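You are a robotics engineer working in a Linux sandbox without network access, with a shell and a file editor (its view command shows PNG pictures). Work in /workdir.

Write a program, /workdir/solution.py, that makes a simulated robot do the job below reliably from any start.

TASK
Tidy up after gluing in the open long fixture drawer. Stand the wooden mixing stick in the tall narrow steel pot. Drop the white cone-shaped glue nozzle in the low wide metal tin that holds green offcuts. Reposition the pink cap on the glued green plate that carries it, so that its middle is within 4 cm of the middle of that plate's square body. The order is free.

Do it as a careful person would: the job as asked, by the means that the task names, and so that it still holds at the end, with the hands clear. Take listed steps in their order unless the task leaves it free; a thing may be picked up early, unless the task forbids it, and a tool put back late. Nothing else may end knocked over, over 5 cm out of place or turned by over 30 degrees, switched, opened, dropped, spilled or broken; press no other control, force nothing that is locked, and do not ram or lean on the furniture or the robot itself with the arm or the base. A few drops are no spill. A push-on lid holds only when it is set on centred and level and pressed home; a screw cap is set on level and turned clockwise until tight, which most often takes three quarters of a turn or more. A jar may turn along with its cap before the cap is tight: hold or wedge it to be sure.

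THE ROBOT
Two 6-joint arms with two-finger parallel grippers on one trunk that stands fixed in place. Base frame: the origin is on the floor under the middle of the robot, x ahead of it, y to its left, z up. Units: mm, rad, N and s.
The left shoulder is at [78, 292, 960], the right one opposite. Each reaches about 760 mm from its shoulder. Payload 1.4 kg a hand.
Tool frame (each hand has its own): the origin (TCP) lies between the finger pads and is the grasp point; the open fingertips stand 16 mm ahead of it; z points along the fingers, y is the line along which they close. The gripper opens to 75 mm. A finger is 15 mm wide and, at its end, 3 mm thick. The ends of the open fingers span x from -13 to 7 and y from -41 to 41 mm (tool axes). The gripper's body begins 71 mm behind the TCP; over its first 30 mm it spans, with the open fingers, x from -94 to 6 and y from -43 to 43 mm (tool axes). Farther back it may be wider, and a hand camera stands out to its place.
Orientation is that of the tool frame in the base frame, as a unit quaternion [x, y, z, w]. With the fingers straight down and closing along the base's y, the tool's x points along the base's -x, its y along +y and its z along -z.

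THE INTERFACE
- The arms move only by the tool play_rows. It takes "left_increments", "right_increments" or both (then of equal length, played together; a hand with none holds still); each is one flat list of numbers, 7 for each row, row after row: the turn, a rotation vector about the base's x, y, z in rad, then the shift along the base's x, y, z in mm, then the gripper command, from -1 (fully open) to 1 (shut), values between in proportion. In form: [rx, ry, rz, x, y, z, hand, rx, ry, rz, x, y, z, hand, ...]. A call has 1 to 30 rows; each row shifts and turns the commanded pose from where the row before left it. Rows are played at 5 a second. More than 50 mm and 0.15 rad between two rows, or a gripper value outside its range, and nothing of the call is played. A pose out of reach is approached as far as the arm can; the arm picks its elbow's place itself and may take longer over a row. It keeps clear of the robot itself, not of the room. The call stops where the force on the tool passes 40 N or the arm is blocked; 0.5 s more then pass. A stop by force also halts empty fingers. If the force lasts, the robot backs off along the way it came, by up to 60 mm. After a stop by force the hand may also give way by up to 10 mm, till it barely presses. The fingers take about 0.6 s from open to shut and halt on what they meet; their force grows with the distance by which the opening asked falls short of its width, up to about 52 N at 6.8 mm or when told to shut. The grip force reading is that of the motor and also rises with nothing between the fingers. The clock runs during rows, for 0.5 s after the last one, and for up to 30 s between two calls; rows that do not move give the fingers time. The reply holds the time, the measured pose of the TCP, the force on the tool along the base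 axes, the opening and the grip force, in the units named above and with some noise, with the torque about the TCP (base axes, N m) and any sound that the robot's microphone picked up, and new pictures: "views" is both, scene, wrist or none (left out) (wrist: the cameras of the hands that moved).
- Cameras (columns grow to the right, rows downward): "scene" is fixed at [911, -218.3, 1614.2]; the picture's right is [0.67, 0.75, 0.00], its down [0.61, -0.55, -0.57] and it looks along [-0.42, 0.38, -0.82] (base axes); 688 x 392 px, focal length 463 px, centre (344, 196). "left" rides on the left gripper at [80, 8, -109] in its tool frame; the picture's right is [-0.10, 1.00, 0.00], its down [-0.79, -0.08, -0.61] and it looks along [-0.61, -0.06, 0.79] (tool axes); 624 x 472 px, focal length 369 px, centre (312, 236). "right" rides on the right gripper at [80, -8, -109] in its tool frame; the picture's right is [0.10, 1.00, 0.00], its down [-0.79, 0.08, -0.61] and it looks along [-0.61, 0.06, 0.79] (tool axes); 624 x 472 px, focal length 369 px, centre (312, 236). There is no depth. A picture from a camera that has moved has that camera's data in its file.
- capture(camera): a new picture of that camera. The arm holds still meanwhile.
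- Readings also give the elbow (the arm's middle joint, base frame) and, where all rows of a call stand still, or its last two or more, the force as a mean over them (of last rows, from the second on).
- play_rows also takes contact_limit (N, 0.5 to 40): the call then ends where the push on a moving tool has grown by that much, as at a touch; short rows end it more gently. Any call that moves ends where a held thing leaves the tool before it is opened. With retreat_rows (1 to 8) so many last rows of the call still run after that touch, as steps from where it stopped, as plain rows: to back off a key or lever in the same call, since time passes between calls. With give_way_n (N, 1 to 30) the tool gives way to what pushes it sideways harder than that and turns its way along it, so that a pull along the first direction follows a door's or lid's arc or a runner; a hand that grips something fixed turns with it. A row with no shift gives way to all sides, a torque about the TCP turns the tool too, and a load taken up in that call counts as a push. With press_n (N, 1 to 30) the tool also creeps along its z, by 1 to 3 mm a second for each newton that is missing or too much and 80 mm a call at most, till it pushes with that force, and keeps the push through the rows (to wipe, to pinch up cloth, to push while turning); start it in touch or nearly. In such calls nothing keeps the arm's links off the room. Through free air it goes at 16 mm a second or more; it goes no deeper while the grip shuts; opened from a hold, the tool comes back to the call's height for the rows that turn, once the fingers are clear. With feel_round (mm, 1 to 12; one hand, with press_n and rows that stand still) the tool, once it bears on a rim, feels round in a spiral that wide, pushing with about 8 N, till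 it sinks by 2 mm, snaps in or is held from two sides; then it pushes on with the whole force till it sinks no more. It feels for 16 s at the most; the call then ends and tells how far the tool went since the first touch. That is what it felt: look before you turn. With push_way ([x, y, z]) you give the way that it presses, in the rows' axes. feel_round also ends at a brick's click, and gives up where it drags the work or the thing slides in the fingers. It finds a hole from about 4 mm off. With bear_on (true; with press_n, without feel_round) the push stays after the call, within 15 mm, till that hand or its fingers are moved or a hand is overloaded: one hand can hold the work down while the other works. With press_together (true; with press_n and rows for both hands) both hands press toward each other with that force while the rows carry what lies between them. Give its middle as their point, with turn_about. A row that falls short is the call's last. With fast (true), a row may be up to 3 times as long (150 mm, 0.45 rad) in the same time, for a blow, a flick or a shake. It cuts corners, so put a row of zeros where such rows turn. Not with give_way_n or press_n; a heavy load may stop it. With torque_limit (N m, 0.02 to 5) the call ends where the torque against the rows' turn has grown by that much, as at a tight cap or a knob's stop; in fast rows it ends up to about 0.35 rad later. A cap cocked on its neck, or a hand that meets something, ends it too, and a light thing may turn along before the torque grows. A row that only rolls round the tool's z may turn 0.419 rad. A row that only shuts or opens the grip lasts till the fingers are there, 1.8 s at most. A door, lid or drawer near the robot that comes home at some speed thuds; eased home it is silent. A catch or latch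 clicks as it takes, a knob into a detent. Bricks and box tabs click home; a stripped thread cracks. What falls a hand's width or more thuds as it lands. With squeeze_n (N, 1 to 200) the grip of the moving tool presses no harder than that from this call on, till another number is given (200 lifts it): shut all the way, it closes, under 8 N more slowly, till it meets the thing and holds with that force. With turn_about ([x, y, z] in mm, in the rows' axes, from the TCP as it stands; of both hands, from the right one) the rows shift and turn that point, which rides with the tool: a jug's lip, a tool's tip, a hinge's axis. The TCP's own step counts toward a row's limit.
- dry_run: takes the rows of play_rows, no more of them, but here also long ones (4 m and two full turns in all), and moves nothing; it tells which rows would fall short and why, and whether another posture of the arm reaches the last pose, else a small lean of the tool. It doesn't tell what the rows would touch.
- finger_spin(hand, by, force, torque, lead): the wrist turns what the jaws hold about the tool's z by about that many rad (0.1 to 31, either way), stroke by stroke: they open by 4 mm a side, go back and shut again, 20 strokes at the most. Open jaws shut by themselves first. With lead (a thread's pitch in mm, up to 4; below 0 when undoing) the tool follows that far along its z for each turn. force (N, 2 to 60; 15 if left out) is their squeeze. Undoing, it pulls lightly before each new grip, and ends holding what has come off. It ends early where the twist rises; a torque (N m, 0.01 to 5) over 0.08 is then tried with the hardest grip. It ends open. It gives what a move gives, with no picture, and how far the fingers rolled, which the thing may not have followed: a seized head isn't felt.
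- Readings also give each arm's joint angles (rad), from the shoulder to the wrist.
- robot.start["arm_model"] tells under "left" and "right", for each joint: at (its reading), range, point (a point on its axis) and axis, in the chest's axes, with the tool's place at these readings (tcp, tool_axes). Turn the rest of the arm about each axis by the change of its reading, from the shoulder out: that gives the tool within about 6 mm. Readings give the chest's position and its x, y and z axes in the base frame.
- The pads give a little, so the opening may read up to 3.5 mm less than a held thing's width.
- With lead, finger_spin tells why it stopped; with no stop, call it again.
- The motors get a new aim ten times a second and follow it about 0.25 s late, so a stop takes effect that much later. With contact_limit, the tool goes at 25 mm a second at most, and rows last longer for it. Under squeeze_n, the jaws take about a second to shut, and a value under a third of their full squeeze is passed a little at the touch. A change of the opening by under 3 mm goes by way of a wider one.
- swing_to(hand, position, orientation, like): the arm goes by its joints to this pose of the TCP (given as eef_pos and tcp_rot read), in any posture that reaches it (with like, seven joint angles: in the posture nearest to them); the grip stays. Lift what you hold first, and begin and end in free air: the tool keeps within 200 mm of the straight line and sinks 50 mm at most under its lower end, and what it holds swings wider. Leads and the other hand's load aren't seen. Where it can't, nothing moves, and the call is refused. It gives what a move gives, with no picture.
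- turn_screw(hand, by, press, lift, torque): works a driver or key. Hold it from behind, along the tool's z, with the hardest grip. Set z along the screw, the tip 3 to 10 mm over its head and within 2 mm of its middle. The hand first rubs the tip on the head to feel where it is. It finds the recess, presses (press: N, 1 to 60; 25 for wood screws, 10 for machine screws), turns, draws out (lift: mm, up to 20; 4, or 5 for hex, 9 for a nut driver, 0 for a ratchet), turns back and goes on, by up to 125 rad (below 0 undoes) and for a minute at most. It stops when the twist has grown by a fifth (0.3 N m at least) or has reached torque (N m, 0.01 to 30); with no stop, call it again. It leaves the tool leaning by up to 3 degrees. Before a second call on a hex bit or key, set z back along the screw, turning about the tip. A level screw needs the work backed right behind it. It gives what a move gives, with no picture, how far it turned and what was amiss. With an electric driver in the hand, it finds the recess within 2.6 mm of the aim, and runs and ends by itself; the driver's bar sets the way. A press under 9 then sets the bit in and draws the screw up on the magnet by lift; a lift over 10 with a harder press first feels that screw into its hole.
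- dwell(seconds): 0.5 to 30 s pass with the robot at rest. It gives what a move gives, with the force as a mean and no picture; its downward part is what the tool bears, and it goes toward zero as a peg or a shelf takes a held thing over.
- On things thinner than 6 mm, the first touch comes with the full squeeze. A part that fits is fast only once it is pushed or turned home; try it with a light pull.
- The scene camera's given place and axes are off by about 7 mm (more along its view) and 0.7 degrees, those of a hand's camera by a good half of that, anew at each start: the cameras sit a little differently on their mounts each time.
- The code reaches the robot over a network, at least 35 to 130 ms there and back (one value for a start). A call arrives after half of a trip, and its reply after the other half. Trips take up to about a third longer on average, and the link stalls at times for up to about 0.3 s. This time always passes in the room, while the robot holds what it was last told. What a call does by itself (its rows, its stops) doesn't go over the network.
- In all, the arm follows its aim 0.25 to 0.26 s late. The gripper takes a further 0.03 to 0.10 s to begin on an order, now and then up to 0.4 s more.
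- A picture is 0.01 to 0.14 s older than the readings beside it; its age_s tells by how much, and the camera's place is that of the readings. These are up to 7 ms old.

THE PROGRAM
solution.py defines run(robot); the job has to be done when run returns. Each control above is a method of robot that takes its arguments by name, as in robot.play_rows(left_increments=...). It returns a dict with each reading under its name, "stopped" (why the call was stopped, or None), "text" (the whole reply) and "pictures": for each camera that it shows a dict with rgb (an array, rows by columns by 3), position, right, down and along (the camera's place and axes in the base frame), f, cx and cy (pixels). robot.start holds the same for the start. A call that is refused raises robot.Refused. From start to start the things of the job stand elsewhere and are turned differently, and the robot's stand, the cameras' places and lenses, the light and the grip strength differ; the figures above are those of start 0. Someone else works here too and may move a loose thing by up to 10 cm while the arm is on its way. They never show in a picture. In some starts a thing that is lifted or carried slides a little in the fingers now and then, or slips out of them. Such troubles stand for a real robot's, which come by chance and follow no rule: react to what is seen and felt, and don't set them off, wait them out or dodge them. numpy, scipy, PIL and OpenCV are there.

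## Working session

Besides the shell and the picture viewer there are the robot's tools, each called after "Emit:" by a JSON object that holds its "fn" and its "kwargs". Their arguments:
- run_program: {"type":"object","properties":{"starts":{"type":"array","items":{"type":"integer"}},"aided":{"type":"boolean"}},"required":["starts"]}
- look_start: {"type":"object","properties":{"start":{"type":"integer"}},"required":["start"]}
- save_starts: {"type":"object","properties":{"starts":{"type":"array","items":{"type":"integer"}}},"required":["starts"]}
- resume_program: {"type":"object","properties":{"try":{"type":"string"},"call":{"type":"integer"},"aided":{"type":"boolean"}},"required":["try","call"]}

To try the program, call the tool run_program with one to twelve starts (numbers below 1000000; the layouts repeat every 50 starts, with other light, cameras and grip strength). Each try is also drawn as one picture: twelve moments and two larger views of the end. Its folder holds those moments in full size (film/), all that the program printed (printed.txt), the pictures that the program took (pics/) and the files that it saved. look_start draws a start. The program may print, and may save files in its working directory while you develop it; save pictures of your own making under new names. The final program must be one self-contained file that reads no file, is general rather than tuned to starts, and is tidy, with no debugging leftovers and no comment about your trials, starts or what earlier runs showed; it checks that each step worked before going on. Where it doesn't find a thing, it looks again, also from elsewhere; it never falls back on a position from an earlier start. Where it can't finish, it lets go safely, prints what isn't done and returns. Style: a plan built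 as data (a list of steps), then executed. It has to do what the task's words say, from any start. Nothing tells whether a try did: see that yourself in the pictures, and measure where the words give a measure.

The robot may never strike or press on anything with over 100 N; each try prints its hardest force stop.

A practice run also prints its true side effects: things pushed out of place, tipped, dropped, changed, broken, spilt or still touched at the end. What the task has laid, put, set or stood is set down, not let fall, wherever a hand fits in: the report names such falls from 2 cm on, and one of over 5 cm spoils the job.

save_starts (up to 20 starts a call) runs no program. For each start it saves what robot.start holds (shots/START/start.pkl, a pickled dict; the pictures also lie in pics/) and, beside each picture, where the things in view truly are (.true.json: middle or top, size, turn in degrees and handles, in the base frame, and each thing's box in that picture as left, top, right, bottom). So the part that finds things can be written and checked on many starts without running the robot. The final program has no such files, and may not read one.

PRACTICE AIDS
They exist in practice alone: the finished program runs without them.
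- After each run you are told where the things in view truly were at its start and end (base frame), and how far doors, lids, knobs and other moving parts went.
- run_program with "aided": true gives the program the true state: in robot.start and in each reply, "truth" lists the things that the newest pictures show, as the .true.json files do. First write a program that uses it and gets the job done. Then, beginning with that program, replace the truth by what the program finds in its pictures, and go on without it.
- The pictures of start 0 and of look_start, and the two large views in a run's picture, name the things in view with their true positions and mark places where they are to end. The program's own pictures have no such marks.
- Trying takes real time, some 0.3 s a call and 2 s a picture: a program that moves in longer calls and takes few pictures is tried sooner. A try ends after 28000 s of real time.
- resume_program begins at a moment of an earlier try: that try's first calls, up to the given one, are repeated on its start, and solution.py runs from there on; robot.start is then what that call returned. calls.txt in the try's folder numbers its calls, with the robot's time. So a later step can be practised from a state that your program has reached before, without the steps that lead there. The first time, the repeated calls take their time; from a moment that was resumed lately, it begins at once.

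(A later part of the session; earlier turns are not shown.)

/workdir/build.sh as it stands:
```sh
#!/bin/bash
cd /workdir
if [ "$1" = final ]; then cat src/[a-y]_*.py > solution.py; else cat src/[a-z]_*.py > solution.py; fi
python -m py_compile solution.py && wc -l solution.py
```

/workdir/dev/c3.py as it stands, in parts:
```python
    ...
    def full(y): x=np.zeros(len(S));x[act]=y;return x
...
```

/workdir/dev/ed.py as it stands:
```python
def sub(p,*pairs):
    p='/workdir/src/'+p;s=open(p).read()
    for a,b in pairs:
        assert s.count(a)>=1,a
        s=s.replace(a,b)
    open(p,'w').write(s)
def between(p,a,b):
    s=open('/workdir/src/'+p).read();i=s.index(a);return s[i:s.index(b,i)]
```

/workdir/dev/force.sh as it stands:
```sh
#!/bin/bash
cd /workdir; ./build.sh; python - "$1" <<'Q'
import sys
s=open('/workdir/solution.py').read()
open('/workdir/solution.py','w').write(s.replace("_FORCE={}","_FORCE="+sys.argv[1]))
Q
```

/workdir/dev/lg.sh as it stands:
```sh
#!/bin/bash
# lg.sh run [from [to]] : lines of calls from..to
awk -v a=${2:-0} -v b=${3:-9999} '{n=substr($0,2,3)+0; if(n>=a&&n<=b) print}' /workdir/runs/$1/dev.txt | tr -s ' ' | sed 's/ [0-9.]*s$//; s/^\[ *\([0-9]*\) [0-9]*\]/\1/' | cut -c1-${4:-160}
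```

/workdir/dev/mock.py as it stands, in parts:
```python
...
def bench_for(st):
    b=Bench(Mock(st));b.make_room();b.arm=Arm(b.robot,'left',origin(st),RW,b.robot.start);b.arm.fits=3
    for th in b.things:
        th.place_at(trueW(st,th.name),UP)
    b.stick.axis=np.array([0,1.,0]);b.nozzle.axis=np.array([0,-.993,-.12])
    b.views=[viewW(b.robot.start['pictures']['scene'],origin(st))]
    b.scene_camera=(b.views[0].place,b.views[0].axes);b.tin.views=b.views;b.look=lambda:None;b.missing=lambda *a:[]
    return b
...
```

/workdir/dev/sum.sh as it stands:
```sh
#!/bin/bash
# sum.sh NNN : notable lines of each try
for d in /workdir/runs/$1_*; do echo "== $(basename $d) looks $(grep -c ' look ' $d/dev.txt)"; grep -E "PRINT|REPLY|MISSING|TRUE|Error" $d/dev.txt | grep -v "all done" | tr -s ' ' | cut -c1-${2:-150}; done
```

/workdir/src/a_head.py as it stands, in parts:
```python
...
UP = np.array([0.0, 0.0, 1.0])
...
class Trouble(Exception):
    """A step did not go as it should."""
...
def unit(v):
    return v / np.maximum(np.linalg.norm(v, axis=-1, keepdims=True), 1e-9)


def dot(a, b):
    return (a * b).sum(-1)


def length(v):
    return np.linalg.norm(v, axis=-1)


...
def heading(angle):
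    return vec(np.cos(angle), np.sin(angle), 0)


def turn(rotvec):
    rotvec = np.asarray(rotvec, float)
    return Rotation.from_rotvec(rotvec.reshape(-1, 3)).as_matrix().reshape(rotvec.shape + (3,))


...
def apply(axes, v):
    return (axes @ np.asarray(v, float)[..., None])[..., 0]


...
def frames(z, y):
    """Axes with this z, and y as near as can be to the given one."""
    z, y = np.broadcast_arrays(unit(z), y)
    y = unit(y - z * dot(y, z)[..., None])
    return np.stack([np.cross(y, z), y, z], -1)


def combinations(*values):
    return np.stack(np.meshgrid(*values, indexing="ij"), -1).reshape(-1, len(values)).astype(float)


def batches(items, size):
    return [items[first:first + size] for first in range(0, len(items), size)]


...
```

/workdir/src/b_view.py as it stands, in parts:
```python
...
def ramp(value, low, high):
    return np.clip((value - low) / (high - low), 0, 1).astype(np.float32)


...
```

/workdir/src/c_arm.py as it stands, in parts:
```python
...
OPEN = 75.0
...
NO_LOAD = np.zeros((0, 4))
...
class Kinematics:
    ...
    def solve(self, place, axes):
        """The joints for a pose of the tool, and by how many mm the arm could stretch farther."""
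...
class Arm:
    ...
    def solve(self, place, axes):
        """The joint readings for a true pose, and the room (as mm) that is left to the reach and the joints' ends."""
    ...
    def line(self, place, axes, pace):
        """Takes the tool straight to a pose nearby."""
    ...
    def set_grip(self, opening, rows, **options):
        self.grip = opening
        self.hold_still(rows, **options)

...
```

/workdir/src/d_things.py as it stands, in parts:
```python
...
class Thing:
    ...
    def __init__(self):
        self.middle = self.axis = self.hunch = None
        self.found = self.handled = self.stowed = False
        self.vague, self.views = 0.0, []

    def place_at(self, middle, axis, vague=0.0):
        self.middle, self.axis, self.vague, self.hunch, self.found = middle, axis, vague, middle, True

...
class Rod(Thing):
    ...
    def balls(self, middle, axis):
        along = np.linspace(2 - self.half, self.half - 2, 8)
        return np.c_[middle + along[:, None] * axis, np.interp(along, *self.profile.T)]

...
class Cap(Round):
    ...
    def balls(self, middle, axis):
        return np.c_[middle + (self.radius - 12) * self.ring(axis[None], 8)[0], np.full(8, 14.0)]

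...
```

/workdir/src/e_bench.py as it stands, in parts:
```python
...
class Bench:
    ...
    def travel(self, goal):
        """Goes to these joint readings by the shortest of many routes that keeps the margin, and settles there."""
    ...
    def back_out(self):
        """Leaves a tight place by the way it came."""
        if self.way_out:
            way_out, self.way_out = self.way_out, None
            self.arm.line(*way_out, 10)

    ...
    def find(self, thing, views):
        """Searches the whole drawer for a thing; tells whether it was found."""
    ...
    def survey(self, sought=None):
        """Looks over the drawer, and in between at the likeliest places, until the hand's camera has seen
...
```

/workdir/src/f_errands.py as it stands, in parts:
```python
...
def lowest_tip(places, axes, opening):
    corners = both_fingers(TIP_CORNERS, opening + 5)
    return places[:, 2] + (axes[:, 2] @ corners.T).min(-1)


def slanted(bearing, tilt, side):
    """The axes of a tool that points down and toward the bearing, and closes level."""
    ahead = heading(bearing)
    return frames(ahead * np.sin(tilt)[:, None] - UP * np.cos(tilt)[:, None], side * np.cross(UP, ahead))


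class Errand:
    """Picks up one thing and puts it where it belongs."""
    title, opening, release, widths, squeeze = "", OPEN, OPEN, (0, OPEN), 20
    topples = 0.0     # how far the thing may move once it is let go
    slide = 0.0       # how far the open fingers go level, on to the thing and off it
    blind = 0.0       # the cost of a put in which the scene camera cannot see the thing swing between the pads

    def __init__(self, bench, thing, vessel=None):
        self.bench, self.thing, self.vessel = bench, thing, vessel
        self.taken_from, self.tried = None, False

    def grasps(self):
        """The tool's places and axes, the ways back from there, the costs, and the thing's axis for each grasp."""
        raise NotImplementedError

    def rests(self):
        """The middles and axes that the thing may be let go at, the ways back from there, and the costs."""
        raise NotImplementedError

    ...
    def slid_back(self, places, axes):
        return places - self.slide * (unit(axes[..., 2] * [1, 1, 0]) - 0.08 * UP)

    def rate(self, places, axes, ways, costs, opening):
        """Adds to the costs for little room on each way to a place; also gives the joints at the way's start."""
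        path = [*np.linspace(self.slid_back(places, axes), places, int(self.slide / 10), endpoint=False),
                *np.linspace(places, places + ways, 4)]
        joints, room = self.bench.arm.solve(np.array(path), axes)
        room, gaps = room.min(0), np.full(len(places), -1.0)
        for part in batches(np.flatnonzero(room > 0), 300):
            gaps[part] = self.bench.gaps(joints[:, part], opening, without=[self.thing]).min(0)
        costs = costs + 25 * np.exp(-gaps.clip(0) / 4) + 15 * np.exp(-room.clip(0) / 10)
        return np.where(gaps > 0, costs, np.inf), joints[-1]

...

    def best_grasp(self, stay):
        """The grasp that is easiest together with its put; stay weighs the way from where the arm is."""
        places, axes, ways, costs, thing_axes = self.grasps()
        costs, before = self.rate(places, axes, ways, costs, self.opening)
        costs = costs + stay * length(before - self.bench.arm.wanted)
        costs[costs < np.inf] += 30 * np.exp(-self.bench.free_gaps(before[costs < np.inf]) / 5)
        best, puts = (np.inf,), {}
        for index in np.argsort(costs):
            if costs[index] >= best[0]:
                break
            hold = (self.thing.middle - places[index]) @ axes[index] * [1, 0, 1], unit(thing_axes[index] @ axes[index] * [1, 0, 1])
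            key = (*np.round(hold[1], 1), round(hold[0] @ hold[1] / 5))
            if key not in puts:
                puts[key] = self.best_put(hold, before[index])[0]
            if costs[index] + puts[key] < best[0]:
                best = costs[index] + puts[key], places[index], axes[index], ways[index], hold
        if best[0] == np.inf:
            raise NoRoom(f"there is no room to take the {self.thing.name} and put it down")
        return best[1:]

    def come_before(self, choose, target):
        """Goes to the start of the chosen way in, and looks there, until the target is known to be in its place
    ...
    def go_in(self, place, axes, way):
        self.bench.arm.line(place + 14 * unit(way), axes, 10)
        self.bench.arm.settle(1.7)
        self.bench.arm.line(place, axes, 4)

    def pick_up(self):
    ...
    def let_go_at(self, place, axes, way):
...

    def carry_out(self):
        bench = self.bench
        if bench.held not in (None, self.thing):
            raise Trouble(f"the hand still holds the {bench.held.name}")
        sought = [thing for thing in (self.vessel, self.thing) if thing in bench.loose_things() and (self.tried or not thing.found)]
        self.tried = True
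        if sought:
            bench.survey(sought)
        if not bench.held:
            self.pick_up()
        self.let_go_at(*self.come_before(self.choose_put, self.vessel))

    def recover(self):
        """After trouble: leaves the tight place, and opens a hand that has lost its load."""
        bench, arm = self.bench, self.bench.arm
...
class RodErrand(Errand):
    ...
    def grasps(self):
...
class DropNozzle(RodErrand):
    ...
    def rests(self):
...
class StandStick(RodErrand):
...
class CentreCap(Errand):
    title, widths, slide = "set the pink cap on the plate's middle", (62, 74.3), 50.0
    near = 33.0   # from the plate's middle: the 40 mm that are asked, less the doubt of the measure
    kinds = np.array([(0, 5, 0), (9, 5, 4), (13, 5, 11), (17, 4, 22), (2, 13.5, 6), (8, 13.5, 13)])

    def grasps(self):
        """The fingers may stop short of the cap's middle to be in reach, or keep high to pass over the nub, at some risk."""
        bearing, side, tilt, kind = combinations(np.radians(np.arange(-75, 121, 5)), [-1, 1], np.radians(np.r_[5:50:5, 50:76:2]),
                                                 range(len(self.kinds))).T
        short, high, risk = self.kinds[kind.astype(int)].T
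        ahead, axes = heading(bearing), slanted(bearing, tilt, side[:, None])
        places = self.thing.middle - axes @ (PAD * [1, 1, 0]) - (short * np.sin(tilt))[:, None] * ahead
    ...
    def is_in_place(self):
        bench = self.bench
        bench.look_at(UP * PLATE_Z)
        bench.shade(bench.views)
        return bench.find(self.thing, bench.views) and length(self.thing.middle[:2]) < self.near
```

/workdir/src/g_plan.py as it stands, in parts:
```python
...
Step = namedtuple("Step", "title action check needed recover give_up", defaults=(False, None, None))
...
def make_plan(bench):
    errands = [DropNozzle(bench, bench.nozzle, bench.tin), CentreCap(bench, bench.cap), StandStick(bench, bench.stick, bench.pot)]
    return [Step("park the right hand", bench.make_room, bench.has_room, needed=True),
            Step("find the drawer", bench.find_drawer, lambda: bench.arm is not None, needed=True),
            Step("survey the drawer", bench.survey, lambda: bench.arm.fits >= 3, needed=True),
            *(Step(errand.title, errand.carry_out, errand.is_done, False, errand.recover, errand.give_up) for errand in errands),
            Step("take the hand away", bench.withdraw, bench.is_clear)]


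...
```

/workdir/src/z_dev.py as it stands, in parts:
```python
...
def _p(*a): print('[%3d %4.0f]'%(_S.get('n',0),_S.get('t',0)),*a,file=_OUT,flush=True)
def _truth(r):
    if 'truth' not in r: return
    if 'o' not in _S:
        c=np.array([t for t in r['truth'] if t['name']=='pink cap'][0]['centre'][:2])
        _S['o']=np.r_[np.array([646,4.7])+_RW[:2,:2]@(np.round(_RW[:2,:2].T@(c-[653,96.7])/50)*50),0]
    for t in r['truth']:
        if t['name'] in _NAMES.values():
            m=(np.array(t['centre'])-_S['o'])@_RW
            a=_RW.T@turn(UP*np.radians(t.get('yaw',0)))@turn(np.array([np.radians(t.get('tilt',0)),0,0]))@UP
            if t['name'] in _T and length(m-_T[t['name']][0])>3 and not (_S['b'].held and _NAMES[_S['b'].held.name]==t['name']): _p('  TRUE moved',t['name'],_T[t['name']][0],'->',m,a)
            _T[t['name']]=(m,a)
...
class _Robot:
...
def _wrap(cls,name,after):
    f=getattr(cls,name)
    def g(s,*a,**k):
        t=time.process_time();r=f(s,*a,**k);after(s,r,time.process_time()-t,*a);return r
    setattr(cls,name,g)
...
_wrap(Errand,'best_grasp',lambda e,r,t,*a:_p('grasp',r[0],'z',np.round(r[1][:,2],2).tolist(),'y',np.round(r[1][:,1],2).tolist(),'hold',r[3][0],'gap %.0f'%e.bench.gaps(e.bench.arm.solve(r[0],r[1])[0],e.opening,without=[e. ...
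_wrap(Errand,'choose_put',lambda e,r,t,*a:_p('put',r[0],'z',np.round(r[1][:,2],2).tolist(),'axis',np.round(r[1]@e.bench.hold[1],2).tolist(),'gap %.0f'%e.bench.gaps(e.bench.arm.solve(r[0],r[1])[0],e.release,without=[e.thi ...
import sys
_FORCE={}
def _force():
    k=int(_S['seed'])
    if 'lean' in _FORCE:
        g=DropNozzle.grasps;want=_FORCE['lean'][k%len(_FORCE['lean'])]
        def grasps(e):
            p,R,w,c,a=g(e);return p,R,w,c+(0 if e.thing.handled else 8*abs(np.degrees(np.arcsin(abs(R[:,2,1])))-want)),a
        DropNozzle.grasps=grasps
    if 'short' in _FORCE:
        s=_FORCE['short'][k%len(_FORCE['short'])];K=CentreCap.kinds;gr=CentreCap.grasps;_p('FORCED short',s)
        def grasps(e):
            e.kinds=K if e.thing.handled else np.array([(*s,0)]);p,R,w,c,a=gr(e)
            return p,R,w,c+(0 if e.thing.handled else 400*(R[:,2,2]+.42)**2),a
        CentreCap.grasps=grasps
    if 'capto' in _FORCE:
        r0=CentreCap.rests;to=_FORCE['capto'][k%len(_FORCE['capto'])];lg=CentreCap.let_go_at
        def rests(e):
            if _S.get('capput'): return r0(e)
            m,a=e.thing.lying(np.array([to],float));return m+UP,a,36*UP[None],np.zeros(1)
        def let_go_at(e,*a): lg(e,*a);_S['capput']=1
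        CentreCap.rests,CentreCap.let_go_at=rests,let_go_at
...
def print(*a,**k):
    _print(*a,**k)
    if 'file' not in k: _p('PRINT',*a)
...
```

```bash
cd /workdir; export OMP_NUM_THREADS=1 OPENBLAS_NUM_THREADS=1; cp -r src dev/src_041; python - <<'E'
import sys;sys.path.insert(0,'dev')
from ed import *
sub('d_things.py',("self.middle = self.axis = self.hunch = None","self.middle = self.axis = self.hunch = self.taken_from = None"))
sub('f_errands.py',
("        self.bench, self.thing, self.vessel = bench, thing, vessel\n        self.taken_from, self.tried = None, False\n",
 "        self.bench, self.thing, self.vessel, self.tried = bench, thing, vessel, False\n"),
("self.taken_from","self.thing.taken_from"),
(between('f_errands.py',"    def rate(self","    def best_grasp"),
'''    def rate_paths(self, places, axes, costs, opening, load=NO_LOAD, touched=None):
        """Adds to the costs for little room along each path of poses; also gives the joints at each path's end."""
        joints, room = self.bench.arm.solve(places, axes)
        room, gaps = room.min(0), np.full(len(costs), -1.0)
        for part in batches(np.flatnonzero((room > 0) & (costs < np.inf)), 300):
            gaps[part] = self.bench.gaps(joints[:, part], opening, load, [self.thing, touched]).min(0)
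        costs = costs + 25 * np.exp(-gaps.clip(0) / 4) + 15 * np.exp(-room.clip(0) / 10)
        return np.where(gaps > 0, costs, np.inf), joints[-1]

    def rate(self, places, axes, ways, costs, opening):
        """Rates the ways between each of these places and the place before it."""
        path = [*np.linspace(self.slid_back(places, axes), places, int(self.slide / 10), endpoint=False),
                *np.linspace(places, places + ways, 4)]
        return self.rate_paths(np.array(path), axes, costs, opening)

    def best_put(self, hold, joints, stay=1.5):
        """The cost, the tool's place and axes, and the way back for putting down what is held so."""
        middles, thing_axes, ways, costs = self.rests()
        places, axes, which = poses_for(hold, middles, thing_axes)
        facing = abs(dot(unit(places + ways[which] - self.bench.scene_camera[0]), axes[..., 1]))
        costs, before = self.rate(places, axes, ways[which], costs[which] + self.blind * (1 - ramp(facing, 0.3, 0.55)), self.release)
        costs = costs + stay * length(before - joints)
        best = costs.argmin()
        return costs[best], places[best], axes[best], ways[which[best]]

'''),
('''class Errand:''','''def poses_for(hold, middles, thing_axes):
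    """The tool's places and axes, all round each of these poses of a thing held so, and the pose that each is for."""
    which, spin = np.divmod(np.arange(24 * len(middles)), 24)
    axes = frames(thing_axes[which], [0.6, 0.8, 0.01]) @ turn(UP * spin[:, None] * np.pi / 12) @ frames(hold[1], [0, 1, 0]).T
    return middles[which] - axes @ hold[0], axes, which


class Errand:'''),
('''    def carry_out(self):
        bench = self.bench
''','''    def take_up(self):
        bench = self.bench
'''),
('''            self.pick_up()
        self.let_go_at(''','''            self.pick_up()

    def carry_out(self):
        self.take_up()
        self.let_go_at('''),
("[(0, 5, 0), (9, 5, 4), (13, 5, 11), (17, 4, 22), (2, 13.5, 6), (8, 13.5, 13)]","[(0, 5, 0), (9, 5, 4), (2, 13.5, 6)]"),
('''bench.find(self.thing, bench.views) and length(self.thing.middle[:2]) < self.near
''','''bench.find(self.thing, bench.views) and length(self.thing.middle[:2]) < self.near


class SweepCap(StandStick):
    """Where the cap stands beyond the fingers' reach, the stick's free end goes behind it and sweeps it nearer."""
    title, stroke = "sweep the pink cap within reach", 60.0

    def is_done(self):
        cap, errand = self.bench.cap, CentreCap(self.bench, self.bench.cap)
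        return not cap.found or length(cap.middle[:2]) < errand.near or errand.rate(*errand.grasps()[:4], OPEN)[0].min() < 25

    def best_put(self, hold, joints, stay=1.5):
        """The best stroke, in the form of a put, and the poses along it; the cost includes that of the later put in the pot."""
        cap, shares = self.bench.cap, np.linspace(0, 1, 4)[:, None, None]
        bearing, curve, slope = combinations(np.radians(np.arange(45, 91, 7.5)), np.radians([0, 15, 30, 45]), np.radians([10, 16, 22])).T
        curves = UP * curve[:, None] * shares
        push = np.cross(UP, heading(bearing))
        caps = cap.middle - 12 * push + (self.stroke + 12) * shares * apply(turn(curves / 2), push)
        axis = heading(bearing) * np.cos(slope)[:, None] - UP * np.sin(slope)[:, None]
        places, axes, which = poses_for(hold, caps[0] + UP - (cap.radius + 3) * push + (20 - self.thing.half) * axis, axis)
        ways, turns = 15 * UP - 80 * axis[which], turn(curves[:, which])
        stroke = caps[:, which] + apply(turns, places - caps[0, which])
        stroke, turned = np.r_[stroke, stroke[-1:] + 40 * UP], np.r_[turns, turns[-1:]] @ axes
        costs = np.where(caps[-1, :, 1] < 104, 0.3 * length(caps[-1, :, :2] - [-50, 60]), np.inf)[which]
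        costs, before = self.rate_paths(np.r_[stroke[::-1], np.linspace(places, places + ways, 4)], np.r_[turned[::-1], [axes] * 4],
                                        costs, self.tip_opening, self.thing.balls(*hold), cap)
        costs = costs + stay * length(before - joints) + super().best_put(hold, joints, 0)[0]
        best = costs.argmin()
        return costs[best], places[best], axes[best], ways[best], list(zip(stroke[1:, best], turned[1:, best]))

    def carry_out(self):
        bench = self.bench
        if self.is_done():
            return
        if self.thing.stowed:
            raise Trouble("the stick is no longer at hand")
        self.take_up()
        place, axes, way, stroke = self.come_before(self.choose_put, bench.cap)
        self.go_in(place, axes, way)
        bench.way_out = stroke[-1]
        for pose in stroke[:-1]:
            bench.arm.line(*pose, 6)
        bench.back_out()
        bench.survey([bench.cap])
'''))
sub('g_plan.py',(between('g_plan.py',"    errands = ","    return [Step("),
'''    errands = [DropNozzle(bench, bench.nozzle, bench.tin), CentreCap(bench, bench.cap),
               SweepCap(bench, bench.stick, bench.pot), StandStick(bench, bench.stick, bench.pot)]
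'''))
E
cat > dev/sw.py <<'E'
from mock import *
for st in map(int,sys.argv[1:]):
  for xy in ((40,78),(33,80),(12,67),(30,45),(55,70),(5,95)):
    b=bench_for(st);b.nozzle.middle=None;b.cap.place_at(np.array([*xy,815.]),UP);e=SweepCap(b,b.stick,b.pot);c=CentreCap(b,b.cap)
    cc=lambda:c.rate(*c.grasps()[:4],OPEN)[0].min()
    s='st %d %s cap %.0f'%(st,xy,cc());t=time.process_time()
    try:
        p,R,way,hold=e.best_grasp(1);q,room=b.arm.solve(p,R);s+=' | grasp %.0f/%.0f ang %.0f'%(b.gaps(q,26,without=[b.stick]),room,np.degrees(np.arccos(hold[1][2])))
        b.held,b.hold=b.stick,hold;cost,P,Q,way,stroke=e.best_put(hold,q)
        ps=[(P,Q)]+stroke;qs,rooms=b.arm.solve(np.array([x[0] for x in ps]),np.array([x[1] for x in ps]));g=b.gaps(qs,8,b.stick.balls(*hold),[b.cap])
        a=Q@hold[1];pe,Re=stroke[-2];ae=Re@hold[1];end=pe+Re@hold[0]+55*ae+38.5*unit(np.cross(UP,ae))
        b.cap.place_at(np.r_[end[:2],815],UP)
        s+=' | %s z%s bear %.0f->%.0f slope %.0f gap %.0f room %.0f pot %.0f | end %s cap %.0f'%(P.round(),Q[:,2].round(1),np.degrees(np.arctan2(a[1],a[0])),np.degrees(np.arctan2(ae[1],ae[0])),np.degrees(-np.arcsin(a[2])),g.min(),rooms.min(),StandStick.best_put(e,hold,q,0)[0],end[:2].round(),cc())
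    except Trouble as x: s+=' '+str(x)
    print(s,'%.0fs'%(time.process_time()-t),flush=True)
E
cd dev; python sw.py 1 14 > /tmp/s1.txt & python sw.py 8 13 > /tmp/s2.txt; wait; cat /tmp/s1.txt /tmp/s2.txt | tr -s ' '
```

```text
st 1 (40, 78) cap inf | grasp 4/31 ang 80 | [ 39. -24. 835.] z[ 1. -0.2 -0.2] bear 68->97 slope 10 gap 6 room 7 pot 0 | end [-20. 83.] cap 17 1s
st 1 (33, 80) cap inf | grasp 4/31 ang 80 | [ 32. -22. 835.] z[ 1. -0.2 -0.2] bear 68->97 slope 10 gap 6 room 12 pot 0 | end [-27. 85.] cap 13 1s
st 1 (12, 67) cap inf | grasp 4/31 ang 80 | [ 25. -34. 837.] z[ 0.9 -0.1 -0.4] bear 75->105 slope 10 gap 7 room 20 pot 0 | end [-48. 64.] cap 4 2s
st 1 (30, 45) cap inf | grasp 4/31 ang 80 | [ 3. -53. 835.] z[ 0.8 -0.5 -0.2] bear 53->98 slope 10 gap 7 room 27 pot 0 | end [-30. 56.] cap 9 2s
st 1 (55, 70) cap inf | grasp 3/28 ang 70 | [ 26. -29. 836.] z[ 0.9 -0.3 -0.2] bear 52->82 slope 10 gap 7 room 13 pot 0 | end [-2. 90.] cap inf 1s
st 1 (5, 95) cap inf | grasp 4/31 ang 80 | [ 31. -4. 835.] z[ 1. 0. -0.2] bear 82->112 slope 10 gap 7 room 16 pot 0 | end [-54. 84.] cap 4 1s
st 14 (40, 78) cap inf | grasp 8/40 ang 90 | [ 56. -22. 836.] z[ 0.9 -0.3 -0.3] bear 75->105 slope 10 gap 7 room 43 pot 2 | end [-20. 75.] cap 2 2s
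st 14 (33, 80) cap inf | grasp 8/40 ang 90 | [ 49. -20. 836.] z[ 0.9 -0.3 -0.3] bear 75->105 slope 10 gap 6 room 48 pot 2 | end [-27. 77.] cap 2 2s
st 14 (12, 67) cap 9 | grasp 8/38 ang 80 | [ 12. -39. 838.] z[ 0.9 -0.3 -0.4] bear 68->112 slope 10 gap 7 room 32 pot 1 | end [-49. 62.] cap 1 2s
st 14 (30, 45) cap 25 | grasp 8/38 ang 80 | [ 43. -60. 837.] z[ 0.9 -0.1 -0.4] bear 75->90 slope 10 gap 7 room 37 pot 1 | end [-30. 51.] cap 2 2s
st 14 (55, 70) cap inf | grasp 7/39 ang 80 | [ 56. -32. 837.] z[ 0.9 -0.3 -0.4] bear 68->97 slope 10 gap 7 room 42 pot 1 | end [-5. 75.] cap 3 2s
st 14 (5, 95) cap 6 | grasp 8/38 ang 80 | [ 18. -10. 837.] z[ 0.9 -0.1 -0.4] bear 75->120 slope 10 gap 7 room 33 pot 1 | end [-55. 82.] cap 1 2s
st 8 (40, 78) cap inf | grasp 4/29 ang 50 | [ 37. -31. 836.] z[ 0.9 0.3 -0.2] bear 68->97 slope 10 gap 7 room 28 pot 1 | end [-20. 83.] cap 6 1s
st 8 (33, 80) cap inf | grasp 5/36 ang 60 | [ 17. -27. 838.] z[ 0.9 -0. -0.4] bear 60->105 slope 10 gap 7 room 16 pot 1 | end [-28. 83.] cap 5 2s
st 8 (12, 67) cap 23 | grasp 5/36 ang 60 | [ 24. -40. 838.] z[ 0.9 0.2 -0.4] bear 75->105 slope 10 gap 7 room 33 pot 1 | end [-48. 64.] cap 3 2s
st 8 (30, 45) cap inf | grasp 5/36 ang 60 | [ 14. -62. 838.] z[ 0.9 -0. -0.4] bear 60->90 slope 10 gap 7 room 31 pot 1 | end [-29. 58.] cap 6 2s
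st 8 (55, 70) cap inf | grasp 4/29 ang 50 | [ 52. -39. 836.] z[ 0.9 0.3 -0.2] bear 68->97 slope 10 gap 7 room 16 pot 1 | end [-5. 75.] cap 11 1s
st 8 (5, 95) cap 25 | grasp 5/36 ang 60 | [ 30. -10. 836.] z[ 0.9 0.3 -0.3] bear 82->112 slope 10 gap 7 room 30 pot 1 | end [-54. 84.] cap 3 2s
st 13 (40, 78) cap 17 | grasp 10/45 ang 70 | [ 55. -29. 840.] z[ 0.8 0. -0.6] bear 75->105 slope 10 gap 7 room 49 pot 1 | end [-20. 75.] cap 1 3s
st 13 (33, 80) cap 10 | grasp 10/45 ang 70 | [ 48. -27. 840.] z[ 0.8 0. -0.6] bear 75->105 slope 10 gap 6 room 55 pot 1 | end [-27. 77.] cap 1 3s
st 13 (12, 67) cap 4 | grasp 10/45 ang 70 | [ 29. -40. 842.] z[ 0.6 0. -0.8] bear 75->105 slope 10 gap 7 room 33 pot 1 | end [-48. 64.] cap 1 3s
st 13 (30, 45) cap 10 | grasp 10/45 ang 70 | [ 4. -59. 840.] z[ 0.7 -0.2 -0.7] bear 52->98 slope 10 gap 7 room 43 pot 1 | end [-30. 56.] cap 1 3s
st 13 (55, 70) cap inf | grasp 10/45 ang 70 | [ 55. -37. 838.] z[ 0.9 -0.1 -0.4] bear 68->97 slope 10 gap 7 room 60 pot 1 | end [-5. 75.] cap 1 3s
st 13 (5, 95) cap 2 | grasp 10/45 ang 70 | [ 34. -9. 841.] z[ 0.7 0.1 -0.7] bear 82->112 slope 10 gap 7 room 45 pot 1 | end [-54. 84.] cap 1 3s
```

```bash
cd /workdir; python - <<'E'
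import sys;sys.path.insert(0,'dev')
from ed import *
sub('z_dev.py',("    if 'capto' in _FORCE:","""    if 'push' in _FORCE:
        pu=CentreCap.pick_up;goal=np.array([*_FORCE['push'][k%len(_FORCE['push'])],815.])
        def pick_up(e):
            if _S.get('pushed'): return pu(e)
            _S['pushed']=1;b=e.bench;a=b.arm;c=e.thing.middle;ah=unit(goal-c);R=slanted(np.array([np.arctan2(ah[1],ah[0])]),np.radians([68.]),np.array([[1]]))
            p=(c-52*ah)[None];p[:,2]+=816-lowest_tip(p,R,40);p,R=p[0],R[0];q=goal-42*ah;q[2]=p[2]
            while a.solve(q,R)[1]<-3: q=q-2*ah
            b.travel(a.solve(p+50*UP,R)[0]);a.set_grip(40,4);a.line(p,R,8);a.line(q,R,8);a.line(q-30*ah,R,8);a.line(q-40*ah+50*UP,R,8);a.set_grip(OPEN,4);e.thing.found=False
            raise Trouble('pushed')
        CentreCap.pick_up=pick_up
    if 'capto' in _FORCE:"""),
("_wrap(Errand,'choose_put',","_wrap(SweepCap,'is_done',lambda e,r,t,*a:r or _p('NEEDS sweep',e.bench.cap.middle))\n_wrap(Errand,'choose_put',"),
("        c=np.array([t for t in r['truth'] if t['name']=='pink cap'][0]['centre'][:2])","        c=np.array([t for t in r['truth'] if t['name']=='glued right-hand green plate'][0]['centre'][:2])+[34,119.5]"))
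E
dev/force.sh "{'push':[(40,78),(35,62),(38,85)]}"
```

```text
1648 solution.py
```

Emit:
{"fn": "run_program", "kwargs": {"starts": [451,458,464,476,473], "aided": true}}

```text
start 451: the program ran to its end; ended at 331 s after 119 calls; force stops 0; side effects: none; picture: runs/042_start451/film.png
truly, at the start (base frame, mm): mixing stick middle [588.0, -15.0, 808.0], turned -45.0 degrees; stick pot middle [489.0, 0.0, 797.0], turned -139.0 degrees; glue nozzle middle [551.0, 125.0, 767.0], turned -45.0 degrees; scrap tin middle [734.0, 338.0, 785.0], turned -35.0 degrees; pink cap middle [724.0, 97.0, 815.0], turned -45.0 degrees; glued right-hand green plate middle [689.0, -22.0, 805.0], turned -45.0 degrees
truly, at the end (base frame, mm): mixing stick middle [484.0, -16.0, 831.0], turned 78.0 degrees; stick pot middle [489.0, 0.0, 797.0], turned -139.0 degrees; glue nozzle middle [735.0, 337.0, 789.0], turned 26.0 degrees; scrap tin middle [734.0, 338.0, 785.0], turned -35.0 degrees; pink cap middle [710.0, 14.0, 815.0], turned -37.0 degrees; glued right-hand green plate middle [690.0, -22.0, 805.0], turned -45.0 degrees; long fixture drawer middle [733.0, 209.0, 752.0], slid to 419.9 (shut 0.0, open 420.0); sprue offcut middle [718.0, 330.0, 779.0], turned -35.0 degrees; sprue offcut middle [749.0, 328.0, 779.0], turned -35.0 degrees; sprue offcut middle [735.0, 357.0, 779.0], turned -35.0 degrees; glued left-hand green plate middle [984.0, 272.0, 805.0], turned -45.0 degrees
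truly, parts that move: long fixture drawer slides from 0 (shut) to 420 (open) mm: 420 at the start, 419.9 to 420 on the way, 419.9 at the end
set the pink cap on the plate's middle: pushed
all done

start 458: the program ran to its end; ended at 429 s after 148 calls; force stops 0; side effects: none; picture: runs/042_start458/film.png
truly, at the start (base frame, mm): mixing stick middle [552.0, -50.0, 808.0], turned -45.0 degrees; stick pot middle [449.0, 22.0, 797.0], turned -109.0 degrees; glue nozzle middle [516.0, 89.0, 767.0], turned -45.0 degrees; scrap tin middle [616.0, 181.0, 785.0], turned 58.0 degrees; pink cap middle [688.0, 61.0, 815.0], turned -45.0 degrees; glued right-hand green plate middle [654.0, -58.0, 805.0], turned -45.0 degrees; rubber stamp middle [230.0, -675.0, 799.0], turned -40.0 degrees; short fixture drawer middle [556.0, -568.0, 750.0], slid to 0.0 (shut 0.0, open 420.0); ink pad middle [297.0, -771.0, 768.0], turned -45.0 degrees; sprue offcut middle [599.0, 181.0, 779.0], turned 58.0 degrees
truly, at the end (base frame, mm): mixing stick middle [443.0, 6.0, 832.0], turned 19.0 degrees; stick pot middle [449.0, 22.0, 797.0], turned -109.0 degrees; glue nozzle middle [621.0, 190.0, 789.0], turned -79.0 degrees; scrap tin middle [625.0, 190.0, 785.0], turned 72.0 degrees; pink cap middle [685.0, -29.0, 815.0], turned -46.0 degrees; glued right-hand green plate middle [655.0, -58.0, 805.0], turned -45.0 degrees; sprue offcut middle [632.0, 208.0, 779.0], turned 72.0 degrees; long fixture drawer middle [697.0, 173.0, 752.0], slid to 420.0 (shut 0.0, open 420.0); rubber stamp middle [230.0, -675.0, 799.0], turned -40.0 degrees; glued left-hand green plate middle [948.0, 236.0, 805.0], turned -45.0 degrees; short fixture drawer middle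 [556.0, -568.0, 750.0], slid to 0.0 (shut 0.0, open 420.0); ink pad middle [297.0, -771.0, 768.0], turned -45.0 degrees
truly, parts that move: short fixture drawer slides from 0 (shut) to 420 (open) mm: 0 at the start, 0 to 0 on the way, 0 at the end; long fixture drawer slides from 0 (shut) to 420 (open) mm: 420 at the start, 420 to 420 on the way, 420 at the end
set the pink cap on the plate's middle: pushed
set the pink cap on the plate's middle: there is no room to take the pink cap and put it down
set the pink cap on the plate's middle: there is no room to take the pink cap and put it down
set the pink cap on the plate's middle: there is no room to take the pink cap and put it down
all done

start 464: the program ran to its end; ended at 391 s after 144 calls; force stops 0; side effects: none; picture: runs/042_start464/film.png
truly, at the start (base frame, mm): mixing stick middle [517.0, -15.0, 808.0], turned -45.0 degrees; stick pot middle [397.0, 45.0, 797.0], turned -25.0 degrees; glue nozzle middle [480.0, 125.0, 767.0], turned -45.0 degrees; scrap tin middle [668.0, 330.0, 785.0], turned -109.0 degrees; pink cap middle [653.0, 97.0, 815.0], turned -45.0 degrees; glued right-hand green plate middle [619.0, -23.0, 805.0], turned -45.0 degrees; sprue offcut middle [662.0, 312.0, 779.0], turned -109.0 degrees; sprue offcut middle [656.0, 343.0, 779.0], turned -109.0 degrees; long fixture drawer middle [662.0, 209.0, 752.0], slid to 420.0 (shut 0.0, open 420.0)
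truly, at the end (base frame, mm): mixing stick middle [393.0, 29.0, 832.0], turned 33.0 degrees; stick pot middle [397.0, 45.0, 797.0], turned -25.0 degrees; glue nozzle middle [667.0, 327.0, 789.0], turned -89.0 degrees; scrap tin middle [668.0, 329.0, 785.0], turned -109.0 degrees; pink cap middle [656.0, 2.0, 815.0], turned -35.0 degrees; glued right-hand green plate middle [620.0, -23.0, 805.0], turned -45.0 degrees; long fixture drawer middle [662.0, 209.0, 752.0], slid to 420.0 (shut 0.0, open 420.0); sprue offcut middle [662.0, 312.0, 779.0], turned -109.0 degrees; glued left-hand green plate middle [913.0, 271.0, 805.0], turned -45.0 degrees; rubber stamp middle [194.0, -640.0, 799.0], turned -40.0 degrees
truly, parts that move: long fixture drawer slides from 0 (shut) to 420 (open) mm: 420 at the start, 419.9 to 420 on the way, 420 at the end; short fixture drawer slides from 0 (shut) to 420 (open) mm: 0 at the start, 0 to 0 on the way, 0 at the end
set the pink cap on the plate's middle: pushed
set the pink cap on the plate's middle: there is no room to take the pink cap and put it down
set the pink cap on the plate's middle: there is no room to take the pink cap and put it down
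set the pink cap on the plate's middle: there is no room to take the pink cap and put it down
all done

start 476: the program ran to its end; ended at 445 s after 149 calls; force stops 0; side effects: none; picture: runs/042_start476/film.png
truly, at the start (base frame, mm): mixing stick middle [552.0, 20.0, 808.0], turned -45.0 degrees; stick pot middle [394.0, 49.0, 797.0], turned 63.0 degrees; glue nozzle middle [516.0, 160.0, 767.0], turned -45.0 degrees; scrap tin middle [643.0, 278.0, 785.0], turned -149.0 degrees; pink cap middle [688.0, 132.0, 815.0], turned -45.0 degrees; glued right-hand green plate middle [654.0, 13.0, 805.0], turned -45.0 degrees; short fixture drawer middle [556.0, -498.0, 750.0], slid to 0.0 (shut 0.0, open 420.0); sprue offcut middle [642.0, 296.0, 779.0], turned -149.0 degrees; sprue offcut middle [659.0, 269.0, 779.0], turned -149.0 degrees; glued left-hand green plate middle [665.0, -571.0, 805.0], turned -45.0 degrees
truly, at the end (base frame, mm): mixing stick middle [380.0, 64.0, 837.0], turned 120.0 degrees; stick pot middle [394.0, 49.0, 797.0], turned 63.0 degrees; glue nozzle middle [642.0, 278.0, 789.0], turned -89.0 degrees; scrap tin middle [643.0, 278.0, 785.0], turned -149.0 degrees; pink cap middle [684.0, 41.0, 815.0], turned -47.0 degrees; glued right-hand green plate middle [655.0, 13.0, 805.0], turned -45.0 degrees; sprue offcut middle [627.0, 268.0, 779.0], turned -149.0 degrees; long fixture drawer middle [697.0, 244.0, 752.0], slid to 419.9 (shut 0.0, open 420.0); short fixture drawer middle [556.0, -498.0, 750.0], slid to 0.0 (shut 0.0, open 420.0); glued left-hand green plate middle [948.0, 307.0, 805.0], turned -45.0 degrees; glued left-hand green plate middle [665.0, -571.0, 805.0], turned -45.0 degrees
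truly, parts that move: short fixture drawer slides from 0 (shut) to 420 (open) mm: 0 at the start, 0 to 0 on the way, 0 at the end; long fixture drawer slides from 0 (shut) to 420 (open) mm: 420 at the start, 419.9 to 420 on the way, 419.9 at the end
set the pink cap on the plate's middle: pushed
set the pink cap on the plate's middle: there is no room to take the pink cap and put it down
set the pink cap on the plate's middle: there is no room to take the pink cap and put it down
set the pink cap on the plate's middle: there is no room to take the pink cap and put it down
all done

start 473: the program ran to its end; ended at 537 s after 185 calls; force stops 0; side effects: none; picture: runs/042_start473/film.png
truly, at the start (base frame, mm): mixing stick middle [552.0, -50.0, 808.0], turned -45.0 degrees; stick pot middle [386.0, -3.0, 797.0], turned 132.0 degrees; glue nozzle middle [516.0, 89.0, 767.0], turned -45.0 degrees; scrap tin middle [711.0, 301.0, 785.0], turned 40.0 degrees; pink cap middle [688.0, 61.0, 815.0], turned -45.0 degrees; glued right-hand green plate middle [654.0, -58.0, 805.0], turned -45.0 degrees
truly, at the end (base frame, mm): mixing stick middle [465.0, -17.0, 839.0], turned -6.0 degrees; stick pot middle [462.0, -17.0, 797.0], turned 131.0 degrees; glue nozzle middle [713.0, 297.0, 789.0], turned -54.0 degrees; scrap tin middle [711.0, 301.0, 785.0], turned 40.0 degrees; pink cap middle [683.0, -20.0, 815.0], turned -31.0 degrees; glued right-hand green plate middle [655.0, -58.0, 805.0], turned -45.0 degrees; long fixture drawer middle [697.0, 173.0, 752.0], slid to 420.0 (shut 0.0, open 420.0); sprue offcut middle [715.0, 284.0, 779.0], turned 40.0 degrees; glued left-hand green plate middle [948.0, 236.0, 805.0], turned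 -45.0 degrees; rubber stamp middle [230.0, -675.0, 799.0], turned -40.0 degrees
truly, parts that move: long fixture drawer slides from 0 (shut) to 420 (open) mm: 420 at the start, 420 to 420 on the way, 420 at the end
set the pink cap on the plate's middle: pushed
set the pink cap on the plate's middle: there is no room to take the pink cap and put it down
set the pink cap on the plate's middle: there is no room to take the pink cap and put it down
set the pink cap on the plate's middle: there is no room to take the pink cap and put it down
sweep the pink cap within reach: there is no clear way for the arm
sweep the pink cap within reach: there is no clear way for the arm
all done
```

```bash
cd /workdir; dev/sum.sh 042 150 | grep -v "no room to take the pink"; grep -h maxrss runs/042*/dev.txt
```

```text
== 042_start451 looks 20
[ 35 138] TRUE moved glue nozzle [-202.2 -32.1 767. ] -> [-199.4 -30.7 767. ] [ 0. -1. -0.1]
[ 56 194] TRUE moved pink cap [-60.1 70.4 815. ] -> [-28.3 74. 815. ] [0. 0. 1.]
[ 59 199] PRINT set the pink cap on the plate's middle: pushed
[ 71 228] TRUE moved pink cap [-28.3 74. 815. ] -> [-27.6 77.5 815. ] [0. 0. 1.]
== 042_start458 looks 31
[ 46 171] TRUE moved glue nozzle [-199.4 101.3 789. ] -> [-198.7 113.3 789. ] [-0.5 -0.7 -0.6]
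[ 46 171] TRUE moved scrap tin [-195.9 103.4 785. ] -> [-195.9 116.2 785. ] [0. 0. 1.]
[ 46 171] TRUE moved pink cap [-60.1 69.5 815. ] -> [ 41. 85.8 815. ] [0. 0. 1.]
[ 49 177] PRINT set the pink cap on the plate's middle: pushed
[ 80 260] MISSING ['pink cap']
[ 86 281] MISSING ['pink cap']
[ 90 289] TRUE moved pink cap [ 41. 85.8 815. ] -> [ 26.9 85.8 815. ] [0. 0. 1.]
[ 91 291] TRUE moved pink cap [ 26.9 85.8 815. ] -> [ 2.8 84.4 815. ] [0. 0. 1.]
[ 92 293] TRUE moved pink cap [ 2.8 84.4 815. ] -> [-19.8 84.4 815. ] [0. 0. 1.]
[141 408] TRUE moved pink cap [ 2.1 8.7 815. ] -> [ 1.4 3.7 815. ] [0. 0. 1.]
== 042_start464 looks 30
[ 48 180] TRUE moved pink cap [-60.3 70.2 815. ] -> [ 39.4 82.2 815. ] [0. 0. 1.]
[ 51 185] PRINT set the pink cap on the plate's middle: pushed
[ 80 250] TRUE moved mixing stick [ -77.3 -105.1 808. ] -> [ -73.8 -104.4 810. ] [-0. -1. 0.]
[ 88 267] TRUE moved pink cap [ 40.8 82.2 815. ] -> [ 38.7 84.4 815. ] [0. 0. 1.]
[ 89 269] TRUE moved pink cap [ 38.7 84.4 815. ] -> [ 14.6 85.8 815. ] [0. 0. 1.]
[ 90 271] TRUE moved pink cap [ 14.6 85.8 815. ] -> [-10.1 85.1 815. ] [0. 0. 1.]
[ 91 273] TRUE moved pink cap [-10.1 85.1 815. ] -> [-13.6 84.4 815. ] [0. 0. 1.]
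[123 351] TRUE moved pink cap [-13.6 84.4 815. ] -> [ -8.7 85.1 815. ] [0. 0. 1.]
[136 372] TRUE moved pink cap [ 9.7 8.7 815. ] -> [ 9. 5.2 815. ] [0. 0. 1.]
== 042_start473 looks 40
[ 14 82] TRUE moved stick pot [-228.4 -189.3 797. ] -> [-177.5 -153.9 797. ] [0. 0. 1.]
[ 15 83] TRUE moved stick pot [-177.5 -153.9 797. ] -> [-164.8 -145.5 797. ] [0. 0. 1.]
[ 56 196] TRUE moved pink cap [-60.1 69.5 815. ] -> [ 38.2 85.8 815. ] [0. 0. 1.]
[ 59 202] PRINT set the pink cap on the plate's middle: pushed
[ 96 295] MISSING ['pink cap']
[104 322] PRINT sweep the pink cap within reach: there is no clear way for the arm
[109 338] PRINT sweep the pink cap within reach: there is no clear way for the arm
[116 371] MISSING ['pink cap']
[122 392] MISSING ['pink cap']
[126 400] TRUE moved pink cap [ 38.2 85.8 815. ] -> [ 26.9 85.8 815. ] [0. 0. 1.]
[127 402] TRUE moved pink cap [ 26.9 85.8 815. ] -> [ 4.9 85.1 815. ] [0. 0. 1.]
[128 404] TRUE moved pink cap [ 4.9 85.1 815. ] -> [-17.7 85.1 815. ] [0. 0. 1.]
== 042_start476 looks 31
[ 42 168] TRUE moved pink cap [-60.3 69.7 815. ] -> [ 38.7 85.3 815. ] [0. 0. 1.]
[ 45 174] PRINT set the pink cap on the plate's middle: pushed
[ 81 258] MISSING ['pink cap']
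[ 89 297] MISSING ['pink cap']
[ 94 307] TRUE moved pink cap [ 38.7 85.3 815. ] -> [ 18.9 85.3 815. ] [0. 0. 1.]
[ 95 310] TRUE moved pink cap [ 18.9 85.3 815. ] -> [ -2.3 85.3 815. ] [0. 0. 1.]
[ 96 312] TRUE moved pink cap [ -2.3 85.3 815. ] -> [-25. 83.9 815. ] [0. 0. 1.]
[142 426] TRUE moved pink cap [ 1.2 6.8 815. ] -> [ 1.2 2.5 815. ] [0. 0. 1.]
[119  331] maxrss 381
[148  429] maxrss 391
[144  391] maxrss 428
[185  537] maxrss 421
[149  445] maxrss 408
```

```bash
cd /workdir; n=$(grep -m1 "NEEDS" runs/042_start473/dev.txt | cut -c2-4); dev/lg.sh 042_start473 $n $((n+75)) 150 | grep -v "search_over\|miss "
```

```text
80 NEEDS sweep [ 37.7 85. 815. ]
80 grasp [ -83.2 -147. 819.1] z [0.42, 0.17, -0.89] y [0.91, -0.0, 0.42] hold [38.6 -0. 19.8] gap 4 room 34
83 look 17 sup 48 fits 18 [ -95 -153 884]
83 search_nearby pink cap 2 0.17 err [-1.7 2.9 0. ] 0deg
83 grasp [ -82.4 -145. 819.1] z [0.42, 0.18, -0.89] y [0.91, 0.0, 0.42] hold [38.6 -0. 19.8] gap 4 room 35
92 grip 0 -> 6.8
94 put [ 23.8 -15.8 836.7] z [0.87, -0.37, -0.33] axis [0.49, 0.85, -0.17] gap 6 room 27
96 measure_hold mixing stick 1 0.29 err [ 1.1 3.9 -2.5] 31deg
96 look 18 sup 32 fits 19 [-16 -84 864]
96 search_nearby steel pot 2 0.00 err [2.7 5.5 0.5] 0deg
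96 search_nearby pink cap 2 0.17 err [-1.6 3. 0. ] 0deg
96 MISSING ['pink cap']
99 measure_hold mixing stick 1 0.60 err [-0.5 1.6 -1.7] 10deg
99 look 19 sup 71 fits 20 [-60 47 860]
104 measure_hold mixing stick 1 0.45 err [-0. 0.4 -2. ] 7deg
104 look 20 sup 103 fits 21 [-109 24 953]
104 put [ 35.3 -19.9 835.3] z [0.96, -0.18, -0.2] axis [0.38, 0.91, -0.17] gap -2 room 34
104 PRINT sweep the pink cap within reach: there is no clear way for the arm
104 NEEDS sweep [ 37.3 85.3 815. ]
104 NEEDS sweep [ 37.3 85.3 815. ]
106 measure_hold mixing stick 1 0.51 err [ 0.3 -1.3 -3.9] 0deg
106 look 21 sup 65 fits 22 [-149 -130 889]
109 measure_hold mixing stick 1 0.46 err [ 1.3 -1.3 -2.9] 1deg
109 look 22 sup 61 fits 23 [-150 -92 902]
109 put [ 35.3 -19.9 835.3] z [0.96, -0.18, -0.2] axis [0.38, 0.91, -0.17] gap -2 room 36
109 PRINT sweep the pink cap within reach: there is no clear way for the arm
109 NEEDS sweep [ 37.3 85.3 815. ]
109 NEEDS sweep [ 37.3 85.3 815. ]
111 measure_hold mixing stick 1 0.51 err [ 1.2 -0.6 -2.4] 2deg
111 look 23 sup 80 fits 24 [-153 -119 895]
114 measure_hold mixing stick 1 0.37 err [ 0.9 -1.6 -5.4] 4deg
114 look 24 sup 41 fits 25 [-143 -151 899]
114 put [ 35.3 -19.9 835.3] z [0.96, -0.18, -0.2] axis [0.38, 0.91, -0.17] gap -2 room 36
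116 measure_hold mixing stick 1 0.15 err [-1.5 2.5 -1.8] 45deg
116 look 25 sup 32 fits 26 [ 5 -93 864]
116 search_nearby steel pot 2 0.00 err [-7.6 -1. 0.5] 0deg
116 search_nearby pink cap 2 0.17 err [-1.7 2.9 0. ] 0deg
116 MISSING ['pink cap']
118 measure_hold mixing stick 1 0.55 err [-1. 2.2 -1.7] 12deg
118 look 26 sup 62 fits 27 [-51 24 892]
120 measure_hold mixing stick 1 0.52 err [-0.9 -0.8 -2.5] 21deg
120 look 27 sup 80 fits 28 [-104 105 951]
120 put [ 32.7 -17.9 835.5] z [0.97, -0.11, -0.2] axis [0.38, 0.91, -0.17] gap -1 room 39
122 measure_hold mixing stick 1 0.20 err [-2. 2.4 -2.2] 42deg
122 look 28 sup 34 fits 29 [ 3 -89 863]
122 search_nearby steel pot 2 0.00 err [-3.1 9.9 0.5] 0deg
122 search_nearby pink cap 2 0.17 err [-1.7 2.9 0. ] 0deg
122 MISSING ['pink cap']
122 put [ 32.7 -17.9 835.5] z [0.97, -0.11, -0.2] axis [0.38, 0.91, -0.17] gap -1 room 40
126 TRUE moved pink cap [ 38.2 85.8 815. ] -> [ 26.9 85.8 815. ] [0. 0. 1.]
127 TRUE moved pink cap [ 26.9 85.8 815. ] -> [ 4.9 85.1 815. ] [0. 0. 1.]
128 TRUE moved pink cap [ 4.9 85.1 815. ] -> [-17.7 85.1 815. ] [0. 0. 1.]
132 measure_hold mixing stick 1 0.59 err [-0.1 1.7 -1.3] 11deg
132 look 29 sup 51 fits 30 [-31 44 931]
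135 measure_hold mixing stick 1 0.51 err [-1.1 1.4 -4. ] 22deg
135 look 30 sup 95 fits 31 [-120 81 918]
135 put [-175.8 -132.3 886.2] z [0.57, -0.73, -0.38] axis [0.0, 0.0, -1.0] gap 39 room 66
137 measure_hold mixing stick 1 0.43 err [-0.8 -2.5 -0.8] 2deg
137 look 31 sup 0 fits 31 [-175 -130 980]
137 put [-175.8 -132.3 886.2] z [0.57, -0.73, -0.38] axis [0.0, 0.0, -1.0] gap 39 room 66
143 grip 0 -> 0.0
146 look 32 sup 52 fits 32 [-188 -184 1000]
146 is_in_vessel mixing stick 2 0.39 err [ -7.3 -11.7 1.5] 7deg
148 look 33 sup 101 fits 33 [-189 46 901]
150 look 34 sup 67 fits 34 [-94 52 891]
```

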